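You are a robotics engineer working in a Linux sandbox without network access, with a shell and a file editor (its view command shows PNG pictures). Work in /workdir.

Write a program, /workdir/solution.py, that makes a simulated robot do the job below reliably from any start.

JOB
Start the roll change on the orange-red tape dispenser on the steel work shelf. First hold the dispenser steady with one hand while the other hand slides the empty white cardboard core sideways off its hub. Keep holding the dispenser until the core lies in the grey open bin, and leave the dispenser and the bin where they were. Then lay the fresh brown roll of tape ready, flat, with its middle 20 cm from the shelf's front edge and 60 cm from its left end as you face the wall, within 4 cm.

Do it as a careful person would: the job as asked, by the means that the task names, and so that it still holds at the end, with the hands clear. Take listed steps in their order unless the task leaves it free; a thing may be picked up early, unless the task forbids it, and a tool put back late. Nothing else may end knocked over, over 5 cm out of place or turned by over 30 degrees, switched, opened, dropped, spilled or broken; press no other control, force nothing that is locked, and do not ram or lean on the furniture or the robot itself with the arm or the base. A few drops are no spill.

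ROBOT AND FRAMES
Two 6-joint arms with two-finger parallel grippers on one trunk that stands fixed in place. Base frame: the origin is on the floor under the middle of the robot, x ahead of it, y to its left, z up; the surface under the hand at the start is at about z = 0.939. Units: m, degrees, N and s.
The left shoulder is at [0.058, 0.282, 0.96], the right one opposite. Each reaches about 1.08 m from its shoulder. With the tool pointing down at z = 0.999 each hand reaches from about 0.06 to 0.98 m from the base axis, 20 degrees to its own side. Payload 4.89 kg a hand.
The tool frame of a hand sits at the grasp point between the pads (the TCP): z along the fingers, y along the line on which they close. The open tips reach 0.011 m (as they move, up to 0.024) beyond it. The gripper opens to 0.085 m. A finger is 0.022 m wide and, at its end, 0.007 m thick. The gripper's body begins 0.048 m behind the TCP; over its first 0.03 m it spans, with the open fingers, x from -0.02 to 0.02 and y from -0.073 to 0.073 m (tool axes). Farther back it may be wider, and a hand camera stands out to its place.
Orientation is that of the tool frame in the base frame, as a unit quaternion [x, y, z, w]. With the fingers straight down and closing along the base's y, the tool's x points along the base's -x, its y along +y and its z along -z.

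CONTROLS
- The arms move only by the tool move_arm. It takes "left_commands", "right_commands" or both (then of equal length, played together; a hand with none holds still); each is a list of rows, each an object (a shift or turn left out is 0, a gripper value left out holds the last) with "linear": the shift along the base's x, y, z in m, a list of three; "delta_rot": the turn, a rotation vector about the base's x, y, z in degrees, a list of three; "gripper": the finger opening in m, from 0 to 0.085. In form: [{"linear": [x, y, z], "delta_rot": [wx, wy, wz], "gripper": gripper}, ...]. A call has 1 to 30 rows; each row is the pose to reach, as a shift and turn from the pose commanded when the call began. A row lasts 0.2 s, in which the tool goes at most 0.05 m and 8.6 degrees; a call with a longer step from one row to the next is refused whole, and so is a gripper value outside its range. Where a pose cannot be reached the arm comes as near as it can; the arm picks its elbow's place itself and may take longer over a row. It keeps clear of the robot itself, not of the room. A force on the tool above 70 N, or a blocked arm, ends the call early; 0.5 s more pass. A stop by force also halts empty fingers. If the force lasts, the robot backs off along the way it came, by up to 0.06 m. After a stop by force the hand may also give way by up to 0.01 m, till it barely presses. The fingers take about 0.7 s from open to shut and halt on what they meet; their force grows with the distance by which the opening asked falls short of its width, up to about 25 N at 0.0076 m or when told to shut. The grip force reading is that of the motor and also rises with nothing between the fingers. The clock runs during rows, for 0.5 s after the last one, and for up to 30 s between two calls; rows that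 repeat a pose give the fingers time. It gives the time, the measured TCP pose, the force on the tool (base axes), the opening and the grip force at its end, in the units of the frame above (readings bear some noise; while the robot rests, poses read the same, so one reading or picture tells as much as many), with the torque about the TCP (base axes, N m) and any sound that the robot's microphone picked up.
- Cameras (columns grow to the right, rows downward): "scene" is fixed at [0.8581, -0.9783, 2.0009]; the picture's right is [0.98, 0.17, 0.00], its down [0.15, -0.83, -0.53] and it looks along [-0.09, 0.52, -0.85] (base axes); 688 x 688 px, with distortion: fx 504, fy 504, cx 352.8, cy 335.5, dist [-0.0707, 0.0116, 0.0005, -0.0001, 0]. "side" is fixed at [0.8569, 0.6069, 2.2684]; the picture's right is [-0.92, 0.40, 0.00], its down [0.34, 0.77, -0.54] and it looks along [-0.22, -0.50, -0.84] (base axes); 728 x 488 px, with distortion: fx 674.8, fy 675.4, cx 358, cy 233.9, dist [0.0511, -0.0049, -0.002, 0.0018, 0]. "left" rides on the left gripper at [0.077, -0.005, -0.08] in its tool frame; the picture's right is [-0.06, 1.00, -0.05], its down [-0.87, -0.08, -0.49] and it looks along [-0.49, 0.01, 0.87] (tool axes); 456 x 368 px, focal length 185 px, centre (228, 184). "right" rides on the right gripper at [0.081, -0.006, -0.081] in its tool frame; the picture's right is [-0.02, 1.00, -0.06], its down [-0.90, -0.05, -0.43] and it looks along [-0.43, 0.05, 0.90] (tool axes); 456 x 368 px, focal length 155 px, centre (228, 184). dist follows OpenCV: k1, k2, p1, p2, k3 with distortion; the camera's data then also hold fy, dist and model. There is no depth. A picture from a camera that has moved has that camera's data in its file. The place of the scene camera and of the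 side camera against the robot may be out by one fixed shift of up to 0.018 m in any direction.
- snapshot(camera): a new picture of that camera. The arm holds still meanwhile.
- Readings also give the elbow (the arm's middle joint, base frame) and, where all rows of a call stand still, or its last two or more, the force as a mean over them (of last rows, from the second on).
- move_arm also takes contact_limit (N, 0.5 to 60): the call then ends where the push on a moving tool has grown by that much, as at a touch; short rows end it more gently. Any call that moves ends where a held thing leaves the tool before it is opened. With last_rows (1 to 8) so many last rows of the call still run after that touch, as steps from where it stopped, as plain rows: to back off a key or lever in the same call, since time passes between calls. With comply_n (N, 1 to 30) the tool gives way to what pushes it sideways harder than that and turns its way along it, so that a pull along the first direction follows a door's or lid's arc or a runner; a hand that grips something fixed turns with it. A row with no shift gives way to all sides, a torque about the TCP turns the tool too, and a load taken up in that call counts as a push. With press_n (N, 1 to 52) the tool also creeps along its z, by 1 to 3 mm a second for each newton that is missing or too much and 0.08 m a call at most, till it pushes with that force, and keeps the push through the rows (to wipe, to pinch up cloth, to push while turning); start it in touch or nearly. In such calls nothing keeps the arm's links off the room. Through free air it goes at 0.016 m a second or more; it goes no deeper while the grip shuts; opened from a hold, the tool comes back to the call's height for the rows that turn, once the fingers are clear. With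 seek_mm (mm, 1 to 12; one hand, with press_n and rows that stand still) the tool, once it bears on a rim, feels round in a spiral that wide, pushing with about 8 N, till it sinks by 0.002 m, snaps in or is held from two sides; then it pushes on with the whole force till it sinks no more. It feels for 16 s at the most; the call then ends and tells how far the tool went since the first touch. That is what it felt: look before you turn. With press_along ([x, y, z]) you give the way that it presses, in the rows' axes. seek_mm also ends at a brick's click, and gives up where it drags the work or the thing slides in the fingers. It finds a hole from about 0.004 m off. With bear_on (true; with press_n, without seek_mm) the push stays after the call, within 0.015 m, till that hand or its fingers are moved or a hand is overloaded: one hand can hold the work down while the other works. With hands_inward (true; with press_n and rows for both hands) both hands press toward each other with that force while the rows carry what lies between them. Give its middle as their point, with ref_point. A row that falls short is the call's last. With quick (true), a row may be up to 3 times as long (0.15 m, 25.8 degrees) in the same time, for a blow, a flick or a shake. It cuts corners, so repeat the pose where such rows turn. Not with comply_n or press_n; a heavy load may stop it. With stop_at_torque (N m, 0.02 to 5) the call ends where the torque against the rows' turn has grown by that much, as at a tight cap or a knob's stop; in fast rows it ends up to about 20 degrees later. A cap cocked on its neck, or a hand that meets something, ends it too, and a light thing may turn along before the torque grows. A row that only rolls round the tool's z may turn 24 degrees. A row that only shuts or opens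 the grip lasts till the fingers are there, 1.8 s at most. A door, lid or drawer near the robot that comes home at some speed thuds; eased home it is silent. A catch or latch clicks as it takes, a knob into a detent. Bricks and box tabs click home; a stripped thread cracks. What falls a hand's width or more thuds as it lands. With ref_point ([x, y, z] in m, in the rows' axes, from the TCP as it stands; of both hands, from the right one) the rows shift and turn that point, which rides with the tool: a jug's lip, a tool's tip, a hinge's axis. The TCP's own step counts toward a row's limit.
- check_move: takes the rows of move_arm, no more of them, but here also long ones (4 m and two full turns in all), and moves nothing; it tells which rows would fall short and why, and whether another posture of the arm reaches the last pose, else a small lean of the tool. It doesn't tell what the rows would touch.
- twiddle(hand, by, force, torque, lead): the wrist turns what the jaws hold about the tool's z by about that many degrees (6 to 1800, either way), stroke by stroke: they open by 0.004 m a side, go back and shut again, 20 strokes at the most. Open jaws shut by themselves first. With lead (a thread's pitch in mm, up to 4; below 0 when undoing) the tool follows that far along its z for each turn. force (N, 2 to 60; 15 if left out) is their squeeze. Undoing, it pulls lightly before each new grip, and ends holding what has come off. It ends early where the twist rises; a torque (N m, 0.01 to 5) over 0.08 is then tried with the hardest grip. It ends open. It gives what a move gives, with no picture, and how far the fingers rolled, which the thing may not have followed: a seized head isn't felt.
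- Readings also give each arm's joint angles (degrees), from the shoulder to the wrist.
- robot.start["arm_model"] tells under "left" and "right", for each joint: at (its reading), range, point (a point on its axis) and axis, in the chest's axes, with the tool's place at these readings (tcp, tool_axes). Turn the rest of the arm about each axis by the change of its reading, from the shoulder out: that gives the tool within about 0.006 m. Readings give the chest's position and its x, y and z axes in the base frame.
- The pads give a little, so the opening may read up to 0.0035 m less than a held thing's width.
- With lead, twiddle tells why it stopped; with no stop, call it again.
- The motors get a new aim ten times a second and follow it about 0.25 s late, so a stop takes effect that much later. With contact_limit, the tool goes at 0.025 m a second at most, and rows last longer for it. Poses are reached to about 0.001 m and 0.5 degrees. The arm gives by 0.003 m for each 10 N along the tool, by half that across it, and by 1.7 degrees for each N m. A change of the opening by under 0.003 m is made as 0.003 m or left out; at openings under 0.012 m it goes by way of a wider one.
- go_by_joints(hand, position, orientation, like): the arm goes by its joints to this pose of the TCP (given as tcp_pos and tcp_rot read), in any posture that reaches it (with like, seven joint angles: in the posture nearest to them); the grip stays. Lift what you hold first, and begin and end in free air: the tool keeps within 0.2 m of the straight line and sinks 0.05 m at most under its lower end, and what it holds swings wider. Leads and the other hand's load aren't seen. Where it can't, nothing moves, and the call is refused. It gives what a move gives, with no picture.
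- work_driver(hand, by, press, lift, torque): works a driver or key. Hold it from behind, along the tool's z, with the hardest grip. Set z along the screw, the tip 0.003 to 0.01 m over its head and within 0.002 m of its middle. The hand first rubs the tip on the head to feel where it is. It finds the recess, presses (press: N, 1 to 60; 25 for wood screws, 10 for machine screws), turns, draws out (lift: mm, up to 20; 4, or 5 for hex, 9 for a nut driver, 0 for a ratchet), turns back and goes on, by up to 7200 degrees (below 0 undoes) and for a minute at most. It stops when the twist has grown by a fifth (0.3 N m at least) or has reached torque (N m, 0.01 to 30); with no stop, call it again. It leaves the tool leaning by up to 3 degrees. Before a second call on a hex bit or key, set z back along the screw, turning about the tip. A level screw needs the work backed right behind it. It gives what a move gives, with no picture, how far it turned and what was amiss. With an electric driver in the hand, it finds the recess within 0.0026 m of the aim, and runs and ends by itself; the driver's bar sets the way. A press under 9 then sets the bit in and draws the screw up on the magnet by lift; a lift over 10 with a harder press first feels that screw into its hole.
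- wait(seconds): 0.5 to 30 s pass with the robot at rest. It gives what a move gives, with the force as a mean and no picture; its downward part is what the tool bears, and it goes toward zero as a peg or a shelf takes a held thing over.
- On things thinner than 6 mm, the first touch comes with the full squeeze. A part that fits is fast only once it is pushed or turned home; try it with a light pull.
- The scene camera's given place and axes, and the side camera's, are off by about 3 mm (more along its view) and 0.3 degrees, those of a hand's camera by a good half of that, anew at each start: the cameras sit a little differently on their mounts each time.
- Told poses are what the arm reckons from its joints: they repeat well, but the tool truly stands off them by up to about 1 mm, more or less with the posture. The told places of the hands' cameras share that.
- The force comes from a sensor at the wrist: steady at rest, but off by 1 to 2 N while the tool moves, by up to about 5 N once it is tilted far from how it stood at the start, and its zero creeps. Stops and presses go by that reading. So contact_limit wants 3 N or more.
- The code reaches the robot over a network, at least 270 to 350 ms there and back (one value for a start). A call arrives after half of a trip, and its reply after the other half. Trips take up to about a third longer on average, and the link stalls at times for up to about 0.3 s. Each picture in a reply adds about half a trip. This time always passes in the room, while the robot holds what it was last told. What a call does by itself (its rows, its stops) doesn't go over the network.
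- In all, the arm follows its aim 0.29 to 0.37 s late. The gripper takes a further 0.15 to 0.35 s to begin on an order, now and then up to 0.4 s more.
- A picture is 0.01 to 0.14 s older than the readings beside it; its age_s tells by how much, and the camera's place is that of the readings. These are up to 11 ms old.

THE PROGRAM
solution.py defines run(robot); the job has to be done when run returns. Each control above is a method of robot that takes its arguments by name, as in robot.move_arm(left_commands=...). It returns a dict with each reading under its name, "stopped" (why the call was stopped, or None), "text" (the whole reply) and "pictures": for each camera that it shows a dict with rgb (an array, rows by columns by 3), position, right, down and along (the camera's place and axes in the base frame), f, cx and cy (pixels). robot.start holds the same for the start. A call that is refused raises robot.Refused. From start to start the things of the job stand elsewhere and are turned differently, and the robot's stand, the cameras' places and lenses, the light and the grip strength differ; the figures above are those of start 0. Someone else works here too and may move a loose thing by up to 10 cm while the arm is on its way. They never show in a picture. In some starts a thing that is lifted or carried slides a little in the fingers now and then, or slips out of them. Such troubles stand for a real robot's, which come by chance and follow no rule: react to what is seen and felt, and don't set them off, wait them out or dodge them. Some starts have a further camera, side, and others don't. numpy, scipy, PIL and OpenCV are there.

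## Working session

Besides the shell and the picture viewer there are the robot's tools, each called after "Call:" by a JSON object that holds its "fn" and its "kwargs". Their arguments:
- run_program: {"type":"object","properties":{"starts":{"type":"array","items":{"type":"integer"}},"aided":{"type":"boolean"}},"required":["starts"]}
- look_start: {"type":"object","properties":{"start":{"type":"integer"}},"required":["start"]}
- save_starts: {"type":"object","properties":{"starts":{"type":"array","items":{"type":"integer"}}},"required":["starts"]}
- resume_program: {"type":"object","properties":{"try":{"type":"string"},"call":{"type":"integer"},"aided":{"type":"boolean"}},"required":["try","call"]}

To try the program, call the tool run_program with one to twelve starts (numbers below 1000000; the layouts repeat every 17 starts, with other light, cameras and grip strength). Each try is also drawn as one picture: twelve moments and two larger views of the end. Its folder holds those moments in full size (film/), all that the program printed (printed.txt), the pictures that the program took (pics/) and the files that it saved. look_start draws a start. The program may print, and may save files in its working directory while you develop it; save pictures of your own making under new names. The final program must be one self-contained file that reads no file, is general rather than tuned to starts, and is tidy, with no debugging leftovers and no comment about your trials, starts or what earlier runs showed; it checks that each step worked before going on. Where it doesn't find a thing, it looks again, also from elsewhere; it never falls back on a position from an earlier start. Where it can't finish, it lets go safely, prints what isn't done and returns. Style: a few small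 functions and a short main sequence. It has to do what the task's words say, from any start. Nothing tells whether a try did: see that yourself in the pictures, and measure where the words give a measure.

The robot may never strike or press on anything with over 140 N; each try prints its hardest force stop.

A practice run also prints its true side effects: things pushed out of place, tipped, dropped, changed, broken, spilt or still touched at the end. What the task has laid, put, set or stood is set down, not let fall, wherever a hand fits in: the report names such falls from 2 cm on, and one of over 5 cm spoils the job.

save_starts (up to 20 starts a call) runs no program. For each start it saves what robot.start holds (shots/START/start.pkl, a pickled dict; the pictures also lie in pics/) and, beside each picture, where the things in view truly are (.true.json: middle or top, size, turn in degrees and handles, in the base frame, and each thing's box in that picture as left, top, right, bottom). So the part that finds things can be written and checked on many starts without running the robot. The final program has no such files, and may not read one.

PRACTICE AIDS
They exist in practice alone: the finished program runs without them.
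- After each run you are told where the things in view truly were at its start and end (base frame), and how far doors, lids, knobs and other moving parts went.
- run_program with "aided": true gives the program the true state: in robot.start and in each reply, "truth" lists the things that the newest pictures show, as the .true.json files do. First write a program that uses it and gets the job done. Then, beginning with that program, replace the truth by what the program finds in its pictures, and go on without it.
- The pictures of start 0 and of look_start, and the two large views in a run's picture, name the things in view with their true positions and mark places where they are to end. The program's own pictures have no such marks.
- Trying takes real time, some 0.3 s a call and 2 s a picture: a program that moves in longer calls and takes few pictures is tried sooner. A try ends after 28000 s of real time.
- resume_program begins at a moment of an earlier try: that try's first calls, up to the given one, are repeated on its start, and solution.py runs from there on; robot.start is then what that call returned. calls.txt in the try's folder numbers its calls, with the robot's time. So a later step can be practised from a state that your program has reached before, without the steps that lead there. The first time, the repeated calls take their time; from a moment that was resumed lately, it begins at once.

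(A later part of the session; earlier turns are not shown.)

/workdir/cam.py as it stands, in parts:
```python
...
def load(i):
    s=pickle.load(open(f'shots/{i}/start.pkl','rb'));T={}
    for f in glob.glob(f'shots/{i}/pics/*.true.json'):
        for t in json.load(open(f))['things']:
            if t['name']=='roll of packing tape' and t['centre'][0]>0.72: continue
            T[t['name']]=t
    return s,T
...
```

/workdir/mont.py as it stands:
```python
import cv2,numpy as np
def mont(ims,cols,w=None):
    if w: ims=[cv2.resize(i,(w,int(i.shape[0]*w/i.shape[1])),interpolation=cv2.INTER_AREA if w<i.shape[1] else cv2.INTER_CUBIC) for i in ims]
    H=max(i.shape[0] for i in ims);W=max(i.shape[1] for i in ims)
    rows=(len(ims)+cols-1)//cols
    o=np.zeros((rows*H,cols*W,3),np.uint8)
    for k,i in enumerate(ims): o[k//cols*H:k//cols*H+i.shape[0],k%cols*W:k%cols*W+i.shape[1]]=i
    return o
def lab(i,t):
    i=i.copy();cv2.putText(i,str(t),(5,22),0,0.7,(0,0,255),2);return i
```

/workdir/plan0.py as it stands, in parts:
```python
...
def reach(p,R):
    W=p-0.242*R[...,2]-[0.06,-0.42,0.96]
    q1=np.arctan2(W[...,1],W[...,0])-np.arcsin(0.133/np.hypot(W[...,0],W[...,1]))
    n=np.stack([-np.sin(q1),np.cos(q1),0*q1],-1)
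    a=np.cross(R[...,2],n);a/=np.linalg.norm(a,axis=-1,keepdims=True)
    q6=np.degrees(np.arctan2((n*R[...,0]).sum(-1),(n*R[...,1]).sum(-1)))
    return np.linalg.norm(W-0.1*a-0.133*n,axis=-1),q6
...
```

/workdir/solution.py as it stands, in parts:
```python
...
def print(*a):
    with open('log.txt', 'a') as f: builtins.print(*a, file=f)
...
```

```bash
cd /workdir; mkdir -p src; cat > src/head.py <<'E'
"""Take the empty core off the red tape dispenser, bin it, and lay the brown roll ready."""
import itertools

import cv2
import numpy as np
from scipy.optimize import differential_evolution
from scipy.spatial.transform import Rotation

MM = 0.001
OPEN = 0.085
E
cat > src/motion.py <<'E'


class Unfinished(Exception):
    """A step of the job could not be done."""


# ---------------------------------------------------------------- poses
# A thing's pose is (x, y, z of its foot, yaw). A hand's pose is (x, y, z, tilt x, tilt y, spin):
# fingers down, spun about the vertical, then tilted by a level rotation vector.

def spun(points, yaw):
    """Points turned about the vertical; yaw broadcasts against all but their last axis."""
    x, y, z = np.moveaxis(np.asarray(points, float), -1, 0)
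    c, s = np.cos(np.radians(yaw)), np.sin(np.radians(yaw))
    return np.stack(np.broadcast_arrays(c * x - s * y, s * x + c * y, z), -1)


def tool_axes(pose):
    tilt = Rotation.from_rotvec(pose[..., 3:] * [1, 1, 0], degrees=True)
    spin = Rotation.from_rotvec(pose[..., 3:] * [0, 0, 1], degrees=True)
    return (tilt * spin).as_matrix() * [-1, 1, -1]


def at(thing, offset, tilt=(0, 0), spin=0):
    """The hand pose that is given in a thing's own frame."""
    place, tilt = thing[:3] + spun(offset, thing[3]), spun([*tilt, 0], thing[3])
    return np.r_[place, tilt[:2], (spin + thing[3] + 180) % 360 - 180]


def shifted(pose, shift):
    return np.r_[pose[:3] + shift, pose[3:]]


def raised(pose, height):
    return shifted(pose, [0, 0, height])


class Hand:
    """One arm with its gripper and camera."""

    def __init__(self, robot, side):
        self.robot, self.side, self.reply = robot, side, robot.start

    def read(self, name):
        return np.array(self.reply[f"{self.side}_{name}"])

    @property
    def pose(self):
        turn = Rotation.from_quat(self.read("tcp_rot")) * Rotation.from_quat([0, 1, 0, 0])
        spin = 2 * np.arctan2(*turn.as_quat(canonical=True)[2:])
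        tilt = (turn * Rotation.from_rotvec([0, 0, -spin])).as_rotvec()
        return np.r_[self.read("tcp_pos"), np.degrees([*tilt[:2], spin])]

    def play(self, rows, **options):
        self.reply = self.robot.move_arm(**{f"{self.side}_commands": rows}, **options)
        return not self.reply["stopped"]

    def go(self, *poses, step=0.04, **options):
        """Go through the poses in straight lines; False if the move was stopped."""
        path = [self.pose]
        for pose in poses:
            way = pose - path[-1]
            count = int(max(np.linalg.norm(way[:3]) / step, np.linalg.norm(way[3:]) / 6)) + 1
            path += list(np.linspace(path[-1], pose, count + 1)[1:])
        for first in range(0, len(path) - 1, 30):
            part = np.array(path[first:first + 31])
            turns = Rotation.from_matrix(tool_axes(part[1:]) @ tool_axes(part[0]).T)
            rows = [{"linear": shift.tolist(), "delta_rot": turn.tolist()}
                    for shift, turn in zip(part[1:, :3] - part[0, :3], turns.as_rotvec(degrees=True))]
            if not self.play(rows, **options):
                return False
        return True

    def grip(self, opening):
        """Drive the fingers to an opening and give the one they reach."""
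        self.play([{"gripper": opening}])
        return self.read("grip_width")

    def look(self):
        return self.robot.snapshot(camera=self.side)["pictures"][self.side]
E
cat > src/plan.py <<'E'


# ---------------------------------------------------------------- fitting the hand into the bin

BIN_HALF, BIN_HEIGHT, BIN_FLOOR = np.array([0.072, 0.114]), 0.125, 0.004
CORE_RADIUS, HALF_WIDTH = 0.041, 0.024

# Balls (x, y, z, radius; tool frame) round the fingers, the body, the camera and the plug box.
HAND_BALLS = MM * np.array(
    [(0, side * y, z, r) for side in (-1, 1)
     for y, z, r in [(47, 0, 12), (58, -35, 15), (62, -50, 15), (58, -70, 17), (50, -88, 17)]]
    + [(0, 0, z, 41) for z in range(-105, -230, -30)] + [(0, 0, -242, 58)]
    + [(85, 0, -95, 25), (57, 0, -117, 14)]
    + [(-45, y, z, 16) for y in (-9, 9) for z in (-92, -115)])


def overreach(poses):
    """How far poses lie beyond what the right arm's elbow and wrist allow; 0 if within."""
    axes = tool_axes(poses)
    wrist = poses[..., :3] - 0.242 * axes[..., 2] - [0.06, -0.42, 0.96]
    x, y = wrist[..., 0], wrist[..., 1]
    across = spun([0, 1, 0], np.degrees(np.arctan2(y, x) - np.arcsin(0.133 / np.hypot(x, y))))
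    ahead = np.cross(axes[..., 2], across)
    ahead /= np.linalg.norm(ahead, axis=-1, keepdims=True)
    stretch = np.linalg.norm(wrist - 0.1 * ahead - 0.133 * across, axis=-1)
    roll = np.arctan2((across * axes[..., 0]).sum(-1), (across * axes[..., 1]).sum(-1))
    return np.maximum(stretch - 0.811, 0) + MM * np.maximum(np.degrees(abs(roll)) - 165, 0)


def bin_gaps(points, bin_pose):
    """How far points lie inside the bin's walls (below 0: outside), and above its rim."""
    local = spun(points - bin_pose[:3], -bin_pose[3])
    beyond = abs(local[..., :2]) - BIN_HALF
    inside = -np.minimum(beyond.max(-1), 0) - np.linalg.norm(np.maximum(beyond, 0), axis=-1)
    return inside, np.maximum(local[..., 2] - BIN_HEIGHT, 0)


def way_into_bin(bin_pose, rims):
    """Hand poses over and in the bin that leave most room; rims: the held core, tool frame."""
    def ends(q):
        down = np.c_[bin_pose[:3] + spun(q[:3].T, bin_pose[3]), q[3:6].T]
        down[:, 2] += BIN_FLOOR - (tool_axes(down)[:, 2] @ rims.T).min(1)
        return down + np.c_[q[6:8].T, np.full(len(down), 0.15), q[8:].T, np.zeros(len(down))], down

    def room(q):
        path = np.linspace(*ends(q), 6)
        points = path[..., None, :3] + np.r_[HAND_BALLS[:, :3], rims] @ tool_axes(path).swapaxes(-1, -2)
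        inside, above = bin_gaps(points, bin_pose)
        n = len(HAND_BALLS)
        hand = np.minimum(np.hypot(inside, above), rear - points[..., 0])[..., :n] - HAND_BALLS[:, 3]
        core = np.where(above > 0, np.hypot(np.maximum(inside, 0), above), inside)[..., n:]
        return (np.minimum(hand.min(-1), core.min(-1)).clip(max=0.02) - 3 * overreach(path)).min(0)

    rear = bin_pose[0] + abs(spun([1, 0, 0], -bin_pose[3])[:2]) @ BIN_HALF + 0.015
    bounds = [(-0.045, 0.045), (-0.085, 0.085), (0, 1e-4), (-15, 45), (-55, 25), None,
              (-0.1, 0.1), (-0.1, 0.1), (-20, 20), (-20, 20)]
    results = []
    for bounds[5] in [(-150, -50), (-50, 50), (50, 160)]:
        results.append(differential_evolution(lambda q: -room(q), bounds, popsize=8, maxiter=120, seed=0,
                                              polish=False, vectorized=True, updating="deferred"))
    best = min(results, key=lambda result: result.fun)
    over, down = ends(best.x[:, None])
    return over[0], down[0], -best.fun
E
cat > src/dev.py <<'E'


import pickle, builtins
def log(*a):
    with open('log.txt', 'a') as f: builtins.print(*[np.round(x, 4).tolist() if isinstance(x, np.ndarray) else x for x in a], file=f)
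class Spy:
    def __init__(s, robot):
        s.r = robot; s.start = robot.start; s.Refused = robot.Refused; s.T = {}; s.n = 0; s.calls = 0; s.last = robot.start; s.note(robot.start); s.tag = ''
        for c, p in robot.start['pictures'].items(): s.keep(c, p)
    def note(s, r):
        for t in r.get('truth') or []:
            n = t['name']; c = t.get('centre') or t.get('top')
            if n == 'roll of packing tape' and (t['yaw'] > 95 and t['yaw'] < 125 and c[1] < -0.35): continue
            if n == 'core bin': c = [c[0], c[1], c[2] - (0.0625 if 'centre' in t else 0.004)]
            elif n in ('roll of packing tape', 'tape dispenser'): c = [c[0], c[1], c[2] - 0.0238]
            if 'yaw' in t: s.T[n.replace('roll of packing tape', 'roll').split()[-1]] = np.r_[c, t['yaw'] + (90 if 'disp' in n or 'shelf' in n else 0)]
            if n == 'empty tape core': s.T['coretilt'] = np.array(t['tilt'])
        return r
    def keep(s, c, p):
        q = dict(p); q['rgb'] = cv2.imencode('.png', p['rgb'])[1]
        pickle.dump(dict(p=q, T=dict(s.T), r={k: v for k, v in s.last.items() if k.startswith(('left_', 'right_'))}), open(f's{s.n:02d}_{c}_{s.tag}.pkl', 'wb')); s.n += 1
    def snapshot(s, camera):
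        s.calls += 1; r = s.note(s.r.snapshot(camera=camera)); log(s.calls, 'snap', s.n, camera); s.keep(camera, r['pictures'][camera]); return r
    def move_arm(s, **k):
        s.calls += 1; h = 'left' if 'left_commands' in k else 'right'; rows = k[h + '_commands']
        want = np.array(s.last[h + '_tcp_pos']) + rows[-1].get('linear', 0)
        r = s.last = s.note(s.r.move_arm(**k))
        log(s.calls, h[0], r['time_s'], len(rows), r[h + '_tcp_pos'], 'e', np.round((r[h + '_tcp_pos'] - want) * 1000, 1), 'F', r[h + '_ft_force'], 'w', r[h + '_grip_width'], r[h + '_grip_force'], r['stopped'] or '', {a: v for a, v in r.items() if 'sound' in a or 'hear' in a} or '')
        return r
    def __getattr__(s, n):
        s.calls += 1; return getattr(s.r, n)
E
cat > src/aided.py <<'E'
def run(robot):
    robot = Spy(robot); T = robot.T
    L, R = Hand(robot, 'left'), Hand(robot, 'right')
    def look(h, tag): robot.tag = tag; h.look()
    L.go(np.array([0.56, 0.24, 1.25, 0, 0, 0.])); look(L, 'surveyA')
    L.go(np.array([0.72, 0.22, 1.19, 10, 0, 0.])); look(L, 'surveyB')
    R.go(np.array([0.72, -0.36, 1.24, 0, -15, 0.])); look(R, 'surveyA')
    R.go(np.array([0.76, -0.08, 1.24, 0, -15, 0.])); look(R, 'surveyB')
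    for k in range(3):
        D = T['dispenser']
        L.go(at(D, [0.055, 0, 0.11], (0, 10))); look(L, 'disp')
        if np.linalg.norm((D - T['dispenser'])[:2]) < 0.004: break
        log('MOVED disp', D, T['dispenser'])
    hold = at(D, [0.034, 0, 0.020], (0, 24))
    L.go(raised(hold, 0.06)); look(L, 'disp2'); L.go(hold, contact_limit=5); L.grip(0); look(L, 'held')
    take = at(D, [-0.045, -0.015, 0.047], (35, 0), -90)
    R.go(at(D, [-0.045, -0.2, 0.2], (20, 0), -90), at(D, [-0.045, -0.08, 0.09], (35, 0), -90)); look(R, 'core')
    R.go(raised(take, 0.035)); look(R, 'core2'); R.go(take, contact_limit=6); R.grip(0.0795); look(R, 'gripped')
    a = np.arange(12) * np.pi / 6
    rims = (T['core'][:3] + spun([(0.041 * np.cos(t), s * 0.024, 0.041 * np.sin(t)) for s in (-1, 1) for t in a], D[3]) - R.pose[:3]) @ tool_axes(R.pose)
    up = shifted(take, spun([0.001, 0, 0.011], D[3])); R.go(up, step=0.004)
    for d in (0.02, 0.035, 0.07): R.go(shifted(up, spun([0, -d, 0], D[3])), contact_limit=12)
    look(R, 'off'); look(L, 'off')
    R.go(at(D, [-0.03, -0.2, 0.21], (20, 0), -90))
    for k in range(3):
        B = T['bin']; over, down, room = way_into_bin(B, rims); log('plan', over, down, room)
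        R.go(over); look(R, 'overbin')
        if np.linalg.norm((B - T['bin'])[:2]) < 0.004: break
        log('MOVED bin', B, T['bin'])
    R.go(down + (down - over) * 0.05, contact_limit=3); look(R, 'inbin'); log('core', T['core'], T['coretilt'])
    R.grip(OPEN); R.go(over, step=0.02); look(R, 'binned'); log('core', T['core'], T['coretilt'], 'bin', B, T['bin'])
    L.grip(OPEN); L.go(raised(hold, 0.08), step=0.02); L.go(at(D, [0, 0, 0.28]))
    z = D[2]
    R.go(np.array([0.6, -0.2, z + 0.28, 0, 0, 0])); look(R, 'roll')
    S = T['shelf']; goal = np.r_[S[:3] + spun([0.08, 0.43, 0], S[3]), 0]
    for k in range(3):
        P = T['roll'] * [1, 1, 1, 0]
        R.go(at(P, [-0.02, -0.03, 0.12], (0, 0), -70)); look(R, 'roll2')
        if np.linalg.norm((P - T['roll'])[:2]) < 0.004: break
        log('MOVED roll', P, T['roll'])
    pick = at(P, [-0.0455, 0, 0.04], (0, 0), -90); put = at(goal, [-0.0455, 0, 0.04], (0, 0), -90)
    R.go(raised(pick, 0.045)); R.grip(0.045); R.go(pick, contact_limit=5); R.grip(0)
    R.go(raised(pick, 0.04), step=0.015); R.go(raised(put, 0.04), step=0.025); look(R, 'carried'); R.go(raised(put, -0.005), contact_limit=4); R.grip(0.045)
    R.go(raised(put, 0.06), step=0.02); R.grip(OPEN); R.go(raised(put, 0.15)); look(R, 'laid'); log('roll', T['roll'], goal)
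E
cat src/{head,motion,plan,dev,aided}.py > solution.py
```

```text
(no output)
```

Call:
{"fn": "run_program", "kwargs": {"starts": [0,1,2,3,4,5], "aided": true}}

```text
start 0: the program crashed; ended at 46 s after 29 calls; force stops 0; side effects: dispenser right is still touched; core is still touched; dispenser right arm is still touched; picture: runs/007_start0/film.png
truly, at the start (base frame, m): tape dispenser middle [0.577, 0.274, 0.963], turned -88.0 degrees; empty tape core middle [0.532, 0.268, 0.983], turned 2.0 degrees; core bin top [0.917, 0.027, 0.943], turned 38.0 degrees; roll of packing tape middle [0.604, -0.109, 0.963], turned -69.0 degrees; front work shelf top [0.569, -0.39, 0.939], turned -84.0 degrees; right hub arm middle [0.552, 0.289, 0.984], turned to -0.0 degrees (shut 0.0, open 42.0); right tape roller middle [0.66, 0.277, 0.955], turned to 0.0 degrees (shut 0.0, open 360.0); roll of packing tape middle [0.802, -0.421, 0.963], turned 116.0 degrees
truly, at the end (base frame, m): tape dispenser middle [0.576, 0.274, 0.964], turned -88.0 degrees; empty tape core middle [0.554, 0.084, 1.137], turned 63.0 degrees; core bin top [0.917, 0.027, 0.943], turned 38.0 degrees; roll of packing tape middle [0.604, -0.109, 0.963], turned -69.0 degrees; front work shelf top [0.569, -0.39, 0.939], turned -84.0 degrees; right tape roller middle [0.659, 0.277, 0.955], turned to 0.0 degrees (shut 0.0, open 360.0); right hub arm middle [0.551, 0.289, 0.985], turned to -0.0 degrees (shut 0.0, open 42.0); core bin middle [0.917, 0.027, 1.002], turned 38.0 degrees
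truly, parts that move: right hub arm turns from 0 (shut) to 42 (open) degrees: -0 at the start, -0 to 1.5 on the way, -0 at the end; right tape roller turns from 0 (shut) to 360 (open) degrees: 0 at the start, 0 to 0 on the way, 0 at the end
BALLS[:, :3], rims] @ tool_axes(path).swapaxes(-1, -2)
                                                                    ~~~~~~~~~^^^^^^
  File "solution.py", line 29, in tool_axes
    tilt = Rotation.from_rotvec(pose[..., 3:] * [1, 1, 0], degrees=True)
  File "scipy/spatial/transform/_rotation.pyx", line 1280, in scipy.spatial.transform._rotation.Rotation.from_rotvec
ValueError: Expected `rot_vec` to have shape (3,) or (N, 3), got (6, 80, 3)

The above exception was the direct cause of the following exception:

Traceback (most recent call last):
  File "solution.py", line 210, in run
    B = T['bin']; over, down, room = way_into_bin(B, rims); log('plan', over, down, room)
                                     ~~~~~~~~~~~~^^^^^^^^^
  File "solution.py", line 149, in way_into_bin
    results.append(differential_evolution(lambda q: -room(q), bounds, popsize=8, maxiter=120, seed=0,
                   ~~~~~~~~~~~~~~~~~~~~~~^^^^^^^^^^^^^^^^^^^^^^^^^^^^^^^^^^^^^^^^^^^^^^^^^^^^^^^^^^^^
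RuntimeError: The map-like callable must be of the form f(func, iterable), returning a sequence of numbers the same length as 'iterable'

start 1: the program crashed; ended at 42 s after 29 calls; force stops 0; side effects: dispenser right is still touched; picture: runs/007_start1/film.png
truly, at the start (base frame, m): tape dispenser middle [0.581, 0.29, 0.963], turned -65.0 degrees; empty tape core middle [0.542, 0.267, 0.983], turned 25.0 degrees; core bin top [0.95, -0.033, 0.943], turned -103.0 degrees; roll of packing tape middle [0.533, -0.089, 0.963], turned -113.0 degrees; front work shelf top [0.587, -0.359, 0.939], turned -83.0 degrees; right hub arm middle [0.552, 0.294, 0.984], turned to -0.0 degrees (shut 0.0, open 42.0); right tape roller middle [0.656, 0.325, 0.955], turned to 0.0 degrees (shut 0.0, open 360.0)
truly, at the end (base frame, m): tape dispenser middle [0.581, 0.289, 0.964], turned -65.0 degrees; empty tape core middle [0.544, 0.264, 0.985], turned 25.0 degrees; roll of packing tape middle [0.533, -0.089, 0.963], turned -113.0 degrees; front work shelf top [0.587, -0.359, 0.939], turned -83.0 degrees; right tape roller middle [0.656, 0.325, 0.955], turned to -0.0 degrees (shut 0.0, open 360.0); right hub arm middle [0.552, 0.293, 0.986], turned to -0.0 degrees (shut 0.0, open 42.0); core bin middle [0.95, -0.033, 1.002], turned -103.0 degrees
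truly, parts that move: right hub arm turns from 0 (shut) to 42 (open) degrees: -0 at the start, -0 to 2.9 on the way, -0 at the end; right tape roller turns from 0 (shut) to 360 (open) degrees: 0 at the start, 0 to 0 on the way, -0 at the end; tape end turns from 0 (shut) to 110 (open) degrees: 0 at the start, 0 to 0 on the way, 0 at the end; blue hub arm turns from 0 (shut) to 42 (open) degrees: 1.6 at the start, 1.6 to 1.6 on the way, 1.6 at the end; tape end turns from 0 (shut) to 110 (open) degrees: 35.3 at the start, 35.3 to 35.3 on the way, 35.3 at the end; tape end turns from 0 (shut) to 110 (open) degrees: 24.2 at the start, 24.2 to 24.2 on the way, 24.2 at the end; tape end turns from 0 (shut) to 110 (open) degrees: 24.3 at the start, 24.3 to 24.3 on the way, 24.3 at the end; tape end turns from 0 (shut) to 110 (open) degrees: 0 at the start, 0 to 0 on the way, 0 at the end
BALLS[:, :3], rims] @ tool_axes(path).swapaxes(-1, -2)
                                                                    ~~~~~~~~~^^^^^^
  File "solution.py", line 29, in tool_axes
    tilt = Rotation.from_rotvec(pose[..., 3:] * [1, 1, 0], degrees=True)
  File "scipy/spatial/transform/_rotation.pyx", line 1280, in scipy.spatial.transform._rotation.Rotation.from_rotvec
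ValueError: Expected `rot_vec` to have shape (3,) or (N, 3), got (6, 80, 3)

The above exception was the direct cause of the following exception:

Traceback (most recent call last):
  File "solution.py", line 210, in run
    B = T['bin']; over, down, room = way_into_bin(B, rims); log('plan', over, down, room)
                                     ~~~~~~~~~~~~^^^^^^^^^
  File "solution.py", line 149, in way_into_bin
    results.append(differential_evolution(lambda q: -room(q), bounds, popsize=8, maxiter=120, seed=0,
                   ~~~~~~~~~~~~~~~~~~~~~~^^^^^^^^^^^^^^^^^^^^^^^^^^^^^^^^^^^^^^^^^^^^^^^^^^^^^^^^^^^^
RuntimeError: The map-like callable must be of the form f(func, iterable), returning a sequence of numbers the same length as 'iterable'

start 2: the program crashed; ended at 43 s after 29 calls; force stops 0; side effects: dispenser right is still touched; core is still touched; dispenser right arm is still touched; picture: runs/007_start2/film.png
truly, at the start (base frame, m): tape dispenser middle [0.598, 0.252, 0.973], turned -84.0 degrees; empty tape core middle [0.553, 0.243, 0.993], turned 6.0 degrees; roll of packing tape middle [0.664, -0.087, 0.973], turned -60.0 degrees; front work shelf top [0.52, -0.415, 0.949], turned -91.0 degrees; right hub arm middle [0.571, 0.265, 0.994], turned to -0.0 degrees (shut 0.0, open 42.0); brown tape end middle [0.68, -0.038, 0.973], turned to 0.0 degrees (shut 0.0, open 110.0); right tape roller middle [0.68, 0.26, 0.965], turned to 0.0 degrees (shut 0.0, open 360.0)
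truly, at the end (base frame, m): tape dispenser middle [0.597, 0.252, 0.974], turned -84.0 degrees; empty tape core middle [0.588, 0.061, 1.154], turned 56.0 degrees; roll of packing tape middle [0.664, -0.087, 0.973], turned -60.0 degrees; front work shelf top [0.52, -0.415, 0.949], turned -91.0 degrees; right tape roller middle [0.679, 0.261, 0.965], turned to -0.0 degrees (shut 0.0, open 360.0); right hub arm middle [0.571, 0.265, 0.995], turned to -0.0 degrees (shut 0.0, open 42.0); brown tape end middle [0.68, -0.038, 0.973], turned to 0.0 degrees (shut 0.0, open 110.0)
truly, parts that move: right hub arm turns from 0 (shut) to 42 (open) degrees: -0 at the start, -0 to 2.5 on the way, -0 at the end; brown tape end turns from 0 (shut) to 110 (open) degrees: 0 at the start, 0 to 0 on the way, 0 at the end; right tape roller turns from 0 (shut) to 360 (open) degrees: 0 at the start, 0 to 0 on the way, -0 at the end; tape end turns from 0 (shut) to 110 (open) degrees: 0 at the start, 0 to 0 on the way, -0 at the end
BALLS[:, :3], rims] @ tool_axes(path).swapaxes(-1, -2)
                                                                    ~~~~~~~~~^^^^^^
  File "solution.py", line 29, in tool_axes
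    tilt = Rotation.from_rotvec(pose[..., 3:] * [1, 1, 0], degrees=True)
  File "scipy/spatial/transform/_rotation.pyx", line 1280, in scipy.spatial.transform._rotation.Rotation.from_rotvec
ValueError: Expected `rot_vec` to have shape (3,) or (N, 3), got (6, 80, 3)

The above exception was the direct cause of the following exception:

Traceback (most recent call last):
  File "solution.py", line 210, in run
    B = T['bin']; over, down, room = way_into_bin(B, rims); log('plan', over, down, room)
                                     ~~~~~~~~~~~~^^^^^^^^^
  File "solution.py", line 149, in way_into_bin
    results.append(differential_evolution(lambda q: -room(q), bounds, popsize=8, maxiter=120, seed=0,
                   ~~~~~~~~~~~~~~~~~~~~~~^^^^^^^^^^^^^^^^^^^^^^^^^^^^^^^^^^^^^^^^^^^^^^^^^^^^^^^^^^^^
RuntimeError: The map-like callable must be of the form f(func, iterable), returning a sequence of numbers the same length as 'iterable'

start 3: the program crashed; ended at 47 s after 29 calls; force stops 0; side effects: dispenser right is still touched; core is still touched; dispenser right arm is still touched; picture: runs/007_start3/film.png
truly, at the start (base frame, m): tape dispenser middle [0.602, 0.344, 0.955], turned -84.0 degrees; empty tape core middle [0.557, 0.335, 0.976], turned 6.0 degrees; roll of packing tape middle [0.521, -0.232, 0.955], turned -97.0 degrees; front work shelf top [0.526, -0.308, 0.932], turned -91.0 degrees; right hub arm middle [0.576, 0.357, 0.976], turned to -0.0 degrees (shut 0.0, open 42.0); right tape roller middle [0.684, 0.353, 0.948], turned to 0.0 degrees (shut 0.0, open 360.0); tape end middle [0.526, -0.283, 0.955], turned to 0.0 degrees (shut 0.0, open 110.0); tape end middle [0.572, -0.243, 0.955], turned to -0.0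 degrees (shut 0.0, open 110.0); tape end middle [0.547, -0.277, 0.955], turned to -0.0 degrees (shut 0.0, open 110.0); tape end middle [0.563, -0.263, 0.955], turned to -0.0 degrees (shut 0.0, open 110.0)
truly, at the end (base frame, m): tape dispenser middle [0.601, 0.332, 0.958], turned -80.0 degrees; empty tape core middle [0.593, 0.155, 1.126], turned 43.0 degrees; roll of packing tape middle [0.521, -0.232, 0.955], turned -97.0 degrees; front work shelf top [0.526, -0.308, 0.932], turned -91.0 degrees; right tape roller middle [0.681, 0.346, 0.946], turned to 0.2 degrees (shut 0.0, open 360.0); right hub arm middle [0.574, 0.344, 0.98], turned to -0.0 degrees (shut 0.0, open 42.0); tape end middle [0.572, -0.243, 0.955], turned to -0.0 degrees (shut 0.0, open 110.0); tape end middle [0.563, -0.263, 0.955], turned to -0.0 degrees (shut 0.0, open 110.0)
truly, parts that move: right hub arm turns from 0 (shut) to 42 (open) degrees: -0 at the start, -0 to 0.1 on the way, -0 at the end; right tape roller turns from 0 (shut) to 360 (open) degrees: 0 at the start, 0 to 0.2 on the way, 0.2 at the end; tape end turns from 0 (shut) to 110 (open) degrees: 0 at the start, 0 to 0 on the way, 0 at the end; tape end turns from 0 (shut) to 110 (open) degrees: -0 at the start, -0 to -0 on the way, -0 at the end; tape end turns from 0 (shut) to 110 (open) degrees: -0 at the start, -0 to -0 on the way, -0 at the end; tape end turns from 0 (shut) to 110 (open) degrees: -0 at the start, -0 to -0 on the way, -0 at the end; tape end turns from 0 (shut) to 110 (open) degrees: 0 at the start, 0 to 0 on the way, 0 at the end; tape end turns from 0 (shut) to 110 (open) degrees: 0 at the start, 0 to 0 on the way, 0 at the end
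BALLS[:, :3], rims] @ tool_axes(path).swapaxes(-1, -2)
                                                                    ~~~~~~~~~^^^^^^
  File "solution.py", line 29, in tool_axes
    tilt = Rotation.from_rotvec(pose[..., 3:] * [1, 1, 0], degrees=True)
  File "scipy/spatial/transform/_rotation.pyx", line 1280, in scipy.spatial.transform._rotation.Rotation.from_rotvec
ValueError: Expected `rot_vec` to have shape (3,) or (N, 3), got (6, 80, 3)

The above exception was the direct cause of the following exception:

Traceback (most recent call last):
  File "solution.py", line 210, in run
    B = T['bin']; over, down, room = way_into_bin(B, rims); log('plan', over, down, room)
                                     ~~~~~~~~~~~~^^^^^^^^^
  File "solution.py", line 149, in way_into_bin
    results.append(differential_evolution(lambda q: -room(q), bounds, popsize=8, maxiter=120, seed=0,
                   ~~~~~~~~~~~~~~~~~~~~~~^^^^^^^^^^^^^^^^^^^^^^^^^^^^^^^^^^^^^^^^^^^^^^^^^^^^^^^^^^^^
RuntimeError: The map-like callable must be of the form f(func, iterable), returning a sequence of numbers the same length as 'iterable'

start 4: the program crashed; ended at 43 s after 29 calls; force stops 0; side effects: dispenser right is still touched; dispenser right arm is still touched; picture: runs/007_start4/film.png
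truly, at the start (base frame, m): tape dispenser middle [0.619, 0.224, 0.957], turned -77.0 degrees; empty tape core middle [0.575, 0.21, 0.977], turned 13.0 degrees; core bin top [0.796, -0.272, 0.937], turned -150.0 degrees; roll of packing tape middle [0.511, -0.171, 0.957], turned -85.0 degrees; front work shelf top [0.521, -0.442, 0.933], turned -92.0 degrees; right hub arm middle [0.591, 0.234, 0.978], turned to -0.0 degrees (shut 0.0, open 42.0); right tape roller middle [0.699, 0.243, 0.949], turned to 0.0 degrees (shut 0.0, open 360.0); tape end middle [0.635, -0.472, 0.957], turned to 0.0 degrees (shut 0.0, open 110.0); core bin middle [0.796, -0.272, 0.995], turned -150.0 degrees; tape end middle [0.627, -0.513, 0.957], turned to 0.0 degrees (shut 0.0, open 110.0); roll of packing tape middle [0.677, -0.502, 0.957], turned 108.0 degrees
truly, at the end (base frame, m): tape dispenser middle [0.619, 0.224, 0.957], turned -77.0 degrees; empty tape core middle [0.578, 0.203, 0.977], turned 10.0 degrees; core bin top [0.796, -0.272, 0.937], turned -150.0 degrees; roll of packing tape middle [0.511, -0.171, 0.957], turned -85.0 degrees; front work shelf top [0.521, -0.442, 0.933], turned -92.0 degrees; right tape roller middle [0.7, 0.242, 0.949], turned to -0.0 degrees (shut 0.0, open 360.0); right hub arm middle [0.591, 0.234, 0.978], turned to -0.0 degrees (shut 0.0, open 42.0); core bin middle [0.796, -0.272, 0.995], turned -150.0 degrees
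truly, parts that move: right hub arm turns from 0 (shut) to 42 (open) degrees: -0 at the start, -0 to 0.1 on the way, -0 at the end; right tape roller turns from 0 (shut) to 360 (open) degrees: 0 at the start, 0 to 0 on the way, -0 at the end; tape end turns from 0 (shut) to 110 (open) degrees: 0 at the start, 0 to 0 on the way, 0 at the end; tape end turns from 0 (shut) to 110 (open) degrees: 0 at the start, 0 to 0 on the way, 0 at the end; tape end turns from 0 (shut) to 110 (open) degrees: -0 at the start, -0 to -0 on the way, -0 at the end
BALLS[:, :3], rims] @ tool_axes(path).swapaxes(-1, -2)
                                                                    ~~~~~~~~~^^^^^^
  File "solution.py", line 29, in tool_axes
    tilt = Rotation.from_rotvec(pose[..., 3:] * [1, 1, 0], degrees=True)
  File "scipy/spatial/transform/_rotation.pyx", line 1280, in scipy.spatial.transform._rotation.Rotation.from_rotvec
ValueError: Expected `rot_vec` to have shape (3,) or (N, 3), got (6, 80, 3)

The above exception was the direct cause of the following exception:

Traceback (most recent call last):
  File "solution.py", line 210, in run
    B = T['bin']; over, down, room = way_into_bin(B, rims); log('plan', over, down, room)
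                                     ~~~~~~~~~~~~^^^^^^^^^
  File "solution.py", line 149, in way_into_bin
    results.append(differential_evolution(lambda q: -room(q), bounds, popsize=8, maxiter=120, seed=0,
                   ~~~~~~~~~~~~~~~~~~~~~~^^^^^^^^^^^^^^^^^^^^^^^^^^^^^^^^^^^^^^^^^^^^^^^^^^^^^^^^^^^^
RuntimeError: The map-like callable must be of the form f(func, iterable), returning a sequence of numbers the same length as 'iterable'

start 5: the program crashed; ended at 45 s after 29 calls; force stops 0; side effects: dispenser right is still touched; dispenser right arm is still touched; picture: runs/007_start5/film.png
truly, at the start (base frame, m): tape dispenser middle [0.602, 0.267, 0.959], turned -84.0 degrees; empty tape core middle [0.557, 0.258, 0.98], turned 6.0 degrees; core bin top [0.963, -0.295, 0.939], turned -44.0 degrees; roll of packing tape middle [0.569, -0.371, 0.959], turned -85.0 degrees; front work shelf top [0.522, -0.404, 0.936], turned -91.0 degrees; right hub arm middle [0.575, 0.28, 0.98], turned to -0.0 degrees (shut 0.0, open 42.0); right tape roller middle [0.684, 0.275, 0.952], turned to 0.0 degrees (shut 0.0, open 360.0); brown tape end middle [0.604, -0.333, 0.959], turned to 0.0 degrees (shut 0.0, open 110.0)
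truly, at the end (base frame, m): tape dispenser middle [0.602, 0.267, 0.96], turned -84.0 degrees; empty tape core middle [0.559, 0.254, 0.981], turned 5.0 degrees; core bin top [0.963, -0.295, 0.939], turned -44.0 degrees; roll of packing tape middle [0.569, -0.371, 0.959], turned -85.0 degrees; front work shelf top [0.522, -0.404, 0.936], turned -91.0 degrees; right tape roller middle [0.684, 0.275, 0.951], turned to -0.0 degrees (shut 0.0, open 360.0); right hub arm middle [0.576, 0.281, 0.981], turned to -0.0 degrees (shut 0.0, open 42.0)
truly, parts that move: right hub arm turns from 0 (shut) to 42 (open) degrees: -0 at the start, -0 to -0 on the way, -0 at the end; right tape roller turns from 0 (shut) to 360 (open) degrees: 0 at the start, 0 to 0 on the way, -0 at the end; brown tape end turns from 0 (shut) to 110 (open) degrees: 0 at the start, 0 to 0 on the way, 0 at the end; tape end turns from 0 (shut) to 110 (open) degrees: -0 at the start, -0 to -0 on the way, -0 at the end; tape end turns from 0 (shut) to 110 (open) degrees: 0 at the start, 0 to 0 on the way, 0 at the end; tape end turns from 0 (shut) to 110 (open) degrees: 0 at the start, 0 to 0 on the way, 0 at the end
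BALLS[:, :3], rims] @ tool_axes(path).swapaxes(-1, -2)
                                                                    ~~~~~~~~~^^^^^^
  File "solution.py", line 29, in tool_axes
    tilt = Rotation.from_rotvec(pose[..., 3:] * [1, 1, 0], degrees=True)
  File "scipy/spatial/transform/_rotation.pyx", line 1280, in scipy.spatial.transform._rotation.Rotation.from_rotvec
ValueError: Expected `rot_vec` to have shape (3,) or (N, 3), got (6, 80, 3)

The above exception was the direct cause of the following exception:

Traceback (most recent call last):
  File "solution.py", line 210, in run
    B = T['bin']; over, down, room = way_into_bin(B, rims); log('plan', over, down, room)
                                     ~~~~~~~~~~~~^^^^^^^^^
  File "solution.py", line 149, in way_into_bin
    results.append(differential_evolution(lambda q: -room(q), bounds, popsize=8, maxiter=120, seed=0,
                   ~~~~~~~~~~~~~~~~~~~~~~^^^^^^^^^^^^^^^^^^^^^^^^^^^^^^^^^^^^^^^^^^^^^^^^^^^^^^^^^^^^
RuntimeError: The map-like callable must be of the form f(func, iterable), returning a sequence of numbers the same length as 'iterable'
```

```bash
cd /workdir; cat runs/007_start0/log.txt | grep -v snap; for d in runs/007*; do echo $d; grep -E "MOVED|plan|core|roll|[a-z]{5} |\{" $d/log.txt | cut -c1-200; done; du -sh runs; df -h . | tail -1
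```

```text
1 l 1.6 3 [0.56, 0.2397, 1.2497] e [0.0, -0.3, -0.3] F [-0.9, 1.3, -0.6] w 0.0851 0.2  
3 l 4.1 5 [0.72, 0.22, 1.1908] e [0.0, 0.0, 0.8] F [-0.1, 0.8, -0.2] w 0.0851 0.1  
5 r 7.3 8 [0.7198, -0.3597, 1.2403] e [0.0, 0.5, 0.1] F [0.9, 0.8, -0.7] w 0.0851 0.1  
7 r 10.4 8 [0.7597, -0.0803, 1.2392] e [-0.3, -0.3, -0.8] F [1.8, -0.1, -0.2] w 0.0851 0.1  
9 l 13.0 5 [0.6313, 0.2762, 1.0493] e [-0.6, -0.1, 0.5] F [-0.2, 0.6, 0.5] w 0.0851 0.1  
11 l 15.1 3 [0.6117, 0.275, 1.0193] e [0.7, -0.2, 0.1] F [0.0, 0.4, 0.7] w 0.0851 0.0  
13 l 18.9 2 [0.6113, 0.2751, 0.9588] e [0.3, -0.1, -0.4] F [0.3, 0.3, 1.2] w 0.0851 0.0  
14 l 21.4 1 [0.6112, 0.2756, 0.959] e [-0.1, 0.5, 0.2] F [-0.5, -0.8, 3.4] w 0.0792 24.4  
16 r 27.1 21 [0.535, 0.193, 1.0299] e [0.1, 0.4, -0.1] F [-0.1, 0.9, -1.3] w 0.0851 0.1  
18 r 29.1 2 [0.5328, 0.2573, 1.0213] e [0.2, -0.1, 0.1] F [0.6, 0.8, -0.8] w 0.0851 0.1  
20 r 32.1 1 [0.5329, 0.2571, 0.9861] e [0.3, -0.3, -0.1] F [0.3, 0.9, -0.4] w 0.0851 0.0  
21 r 34.7 1 [0.5327, 0.257, 0.9863] e [-0.2, -0.1, 0.2] F [0.5, 1.5, -0.7] w 0.0848 0.2  
23 r 36.7 3 [0.5329, 0.258, 0.9951] e [-0.7, 0.5, -2.1] F [-2.1, -0.3, -5.0] w 0.0812 3.4  
24 r 38.6 1 [0.5339, 0.2377, 0.9982] e [-0.3, 0.2, 1.0] F [-2.4, 1.5, -2.2] w 0.0808 3.0  
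25 r 40.3 1 [0.5356, 0.2221, 0.9983] e [0.8, -0.4, 1.1] F [0.4, 1.1, -1.0] w 0.0812 3.9  
26 r 42.7 1 [0.5357, 0.1877, 0.997] e [-0.3, 0.2, -0.2] F [0.0, 1.4, -1.3] w 0.0812 3.7  
29 r 45.8 5 [0.5543, 0.0726, 1.1489] e [0.3, -0.5, -0.3] F [0.4, 0.5, -1.1] w 0.0805 2.6  
runs/007_start0
runs/007_start1
23 r 34.7 3 [0.5479, 0.2577, 0.9969] e [0.4, -0.1, -0.3] F [-2.7, -1.6, -0.2] w 0.0808 2.7 stopped in row 3 (right hand): the held thing left the tool; the commanded pose is now the measured one 
26 r 38.8 1 [0.5639, 0.2228, 0.998] e [-13.1, 28.4, 0.8] F [-1.7, -1.0, 1.4] w 0.07 0.1 stopped in row 1 (right hand): the held thing left the tool; the commanded pose is now the measured one 
runs/007_start2
runs/007_start3
24 r 40.0 1 [0.5604, 0.315, 0.9898] e [-1.5, 10.4, 0.6] F [1.4, -0.3, -0.3] w 0.0831 0.1 stopped in row 1 (right hand): the force on the tool changed by as much as was asked; the commanded pose now li
25 r 42.0 1 [0.5608, 0.304, 0.9871] e [-2.7, 14.3, -2.1] F [-0.5, 0.8, -0.6] w 0.0801 5.9 stopped in row 1 (right hand): the force on the tool changed by as much as was asked; the commanded pose now l
26 r 43.6 2 [0.5605, 0.2998, 0.9871] e [-6.6, 44.9, -2.1] F [-0.9, 0.4, -0.3] w 0.0801 6.3 stopped in row 1 (right hand): the force on the tool changed by as much as was asked; the commanded pose now 
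runs/007_start4
23 r 33.6 3 [0.5791, 0.1995, 0.9814] e [-0.4, 0.0, -9.8] F [-1.8, -1.6, -1.8] w 0.0803 2.6 stopped in row 1 (right hand): the held thing left the tool; the commanded pose is now the measured one 
runs/007_start5
23 r 35.8 3 [0.5598, 0.2479, 0.9927] e [-0.0, 0.4, -0.5] F [-1.4, -0.5, -0.6] w 0.0805 1.8 stopped in row 3 (right hand): the held thing left the tool; the commanded pose is now the measured one 
111M	runs
/dev/vda        252G  1.7G   80G   3% /
```

```bash
cd /workdir; for d in runs/007*; do echo $d $(grep -E "^(14|21|23|26) " $d/log.txt | sed 's/.* w \([0-9.]* [0-9.]*\).*/\1;/'); done
python3 - <<'E'
s=open('src/motion.py').read()
s=s.replace('''    tilt = Rotation.from_rotvec(pose[..., 3:] * [1, 1, 0], degrees=True)
    spin = Rotation.from_rotvec(pose[..., 3:] * [0, 0, 1], degrees=True)
    return (tilt * spin).as_matrix() * [-1, 1, -1]''','''    angles = np.radians(pose[..., 3:]).reshape(-1, 3)
    turn = Rotation.from_rotvec(angles * [1, 1, 0]) * Rotation.from_rotvec(angles * [0, 0, 1])
    return turn.as_matrix().reshape(*pose.shape[:-1], 3, 3) * [-1, 1, -1]''')
s=s.replace('''self.play([{"gripper": opening}])''','''self.play([{"gripper": opening}] * 6)''')
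open('src/motion.py','w').write(s)
s=open('src/aided.py').read()
s=s.replace('def run(robot):','def job(robot):').replace("R.grip(0.0795)","R.grip(0.078); R.grip(0.078)")
s+='''
def run(robot):
    try: job(robot)
    except Exception:
        import traceback; log('CRASH', traceback.format_exc()); print('CRASH, see log.txt')
'''
open('src/aided.py','w').write(s)
open('src/aided2.py','w').write(s.replace("    R.go(at(D, [-0.03, -0.2, 0.21]","    for w in (0.0745,0.071,0.0675,0.064,0.06): log('ask',w); R.grip(w)\n    return\n    R.go(at(D, [-0.03, -0.2, 0.21]"))
E
cat src/{head,motion,plan,dev,aided2}.py > solution.py
cat > tplan.py <<'E'
from solution import *
import time
D=np.array([.58,.27,.939,0]);take = at(D, [-0.045, -0.015, 0.047], (35, 0), -90)
a = np.arange(12) * np.pi / 6
rims = (D[:3]+[-.045,-.004,.044] + spun([(0.041 * np.cos(t), s * 0.024, 0.041 * np.sin(t)) for s in (-1, 1) for t in a], D[3]) - take[:3]) @ tool_axes(take)
for b,y in [((.917,.027),38),((.95,-.033),-103),((.988,-.227),148),((.72,-.35),-53),((.96,0),20)]:
    t=time.time();o,d,r=way_into_bin(np.r_[b,.939,y],rims);print(np.round(o,2),np.round(d,2),round(r,4),round(time.time()-t,1))
E
python3 -c "import numpy as np;np.set_printoptions(suppress=True);exec(open('tplan.py').read())"
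```

```text
runs/007_start0 0.0792 24.4; 0.0848 0.2; 0.0812 3.4; 0.0812 3.7;
runs/007_start1 0.0792 24.8; 0.0808 5.5; 0.0808 2.7; 0.07 0.1;
runs/007_start2 0.0787 59.0; 0.0803 9.0; 0.08 7.8; 0.0803 8.6;
runs/007_start3 0.0792 80.6; 0.0816 82.0; 0.0816 81.8; 0.0801 6.3;
runs/007_start4 0.0792 65.7; 0.0792 46.7; 0.0803 2.6; 0.08 0.0;
runs/007_start5 0.0792 44.5; 0.0812 4.0; 0.0805 1.8; 0.0796 0.0;
[  0.92  -0.     1.15  -4.7  -40.67  41.99] [  0.91   0.04   1.     0.35 -23.64  41.99] 0.0104 1.7
[  0.93  -0.02   1.14 -10.01 -40.75 117.83] [  0.95  -0.03   0.99  -6.61 -26.58 117.83] 0.0161 1.6
[  0.98  -0.28   1.14   6.21 -27.32 -72.84] [  0.99  -0.23   0.99  20.73 -12.48 -72.84] 0.0162 1.4
[  0.77  -0.34   1.15  -3.82  -2.84 -92.7 ] [  0.72  -0.35   1.    11.06 -10.51 -92.7 ] 0.017 1.1
[  0.95  -0.05   1.14  30.37 -47.66 117.92] [  0.95  -0.06   0.99  26.57 -49.78 117.92] 0.0037 1.8
```

```bash
cd /workdir; for i in 3 4; do grep -v snap runs/007_start$i/log.txt | sed -n 7,17p | cut -c1-150; done; python3 -c "
from mont import *;import glob,pickle
ims=[]
for i in (3,4):
  for t in ('left_held','right_core','right_gripped'):
    d=pickle.load(open(glob.glob(f'runs/007_start{i}/s*_{t}.pkl')[0],'rb'));ims.append(lab(np.clip(cv2.imdecode(d['p']['rgb'],1)[:,:,::-1]*1.6,0,255).astype(np.uint8),f'{i} {t}'))
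cv2.imwrite('v/a.png',mont(ims,3,560))"
```

```text
13 l 20.6 2 [0.6359, 0.3477, 0.951] e [0.1, 0.1, -0.2] F [-1.1, -0.2, -0.6] w 0.0852 0.0  
14 l 23.0 1 [0.6358, 0.3479, 0.9517] e [-0.1, 0.2, 0.7] F [-2.7, -0.8, 4.6] w 0.0792 80.6  
16 r 28.9 20 [0.5657, 0.2597, 1.0214] e [0.2, -0.1, 0.2] F [1.3, 0.0, -1.4] w 0.0852 0.2  
18 r 31.0 2 [0.5589, 0.3248, 1.0134] e [0.1, 0.4, 0.2] F [1.6, 0.1, -0.9] w 0.0852 0.1  
20 r 34.1 1 [0.5581, 0.3245, 0.9783] e [-0.7, 0.1, 0.1] F [0.5, 0.3, -0.4] w 0.0852 0.1  
21 r 35.9 1 [0.558, 0.3244, 0.9786] e [-0.1, -0.1, 0.3] F [1.1, 0.6, -0.2] w 0.0816 82.0  
23 r 38.2 3 [0.5597, 0.3248, 0.985] e [-0.1, 0.3, -4.2] F [-0.6, -0.1, -11.9] w 0.0816 81.8  
24 r 40.0 1 [0.5604, 0.315, 0.9898] e [-1.5, 10.4, 0.6] F [1.4, -0.3, -0.3] w 0.0831 0.1 stopped in row 1 (right hand): the force on the tool changed 
25 r 42.0 1 [0.5608, 0.304, 0.9871] e [-2.7, 14.3, -2.1] F [-0.5, 0.8, -0.6] w 0.0801 5.9 stopped in row 1 (right hand): the force on the tool changed
26 r 43.6 2 [0.5605, 0.2998, 0.9871] e [-6.6, 44.9, -2.1] F [-0.9, 0.4, -0.3] w 0.0801 6.3 stopped in row 1 (right hand): the force on the tool change
29 r 47.0 6 [0.5949, 0.1418, 1.1411] e [1.8, -0.2, -0.1] F [1.0, -0.2, -1.2] w 0.0801 5.2  
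13 l 18.2 2 [0.6519, 0.2313, 0.953] e [-0.2, -0.3, -0.2] F [0.8, -0.2, -0.8] w 0.085 0.0  
14 l 20.6 1 [0.652, 0.2313, 0.9533] e [0.1, 0.0, 0.3] F [1.6, -0.4, -0.8] w 0.0792 65.7  
16 r 25.9 19 [0.5921, 0.1353, 1.0231] e [-0.8, -0.1, -0.4] F [0.6, -1.0, -0.3] w 0.085 0.1  
18 r 27.7 2 [0.5788, 0.1997, 1.0161] e [0.3, 0.4, 0.9] F [0.6, -1.5, -0.8] w 0.085 0.1  
20 r 30.6 1 [0.5791, 0.1994, 0.9805] e [0.6, 0.1, 0.3] F [0.3, -1.1, -0.4] w 0.085 0.0  
21 r 32.2 1 [0.5782, 0.1991, 0.9803] e [-0.9, -0.3, -0.2] F [-1.0, -2.0, -0.2] w 0.0792 46.7  
23 r 33.6 3 [0.5791, 0.1995, 0.9814] e [-0.4, 0.0, -9.8] F [-1.8, -1.6, -1.8] w 0.0803 2.6 stopped in row 1 (right hand): the held thing left the tool
24 r 35.4 1 [0.583, 0.1814, 0.9897] e [-1.0, 1.4, -1.5] F [-1.0, 3.2, -4.2] w 0.08 0.6  
25 r 37.0 1 [0.5881, 0.1641, 0.9924] e [0.7, -1.3, 1.2] F [0.3, -1.1, -0.7] w 0.08 0.0  
26 r 39.3 1 [0.595, 0.1311, 0.9915] e [-0.2, -0.2, 0.3] F [0.2, -0.9, -0.7] w 0.08 0.0  
29 r 42.4 5 [0.635, 0.022, 1.1433] e [0.2, -0.4, 0.1] F [0.1, -0.7, -0.8] w 0.08 0.1  
```

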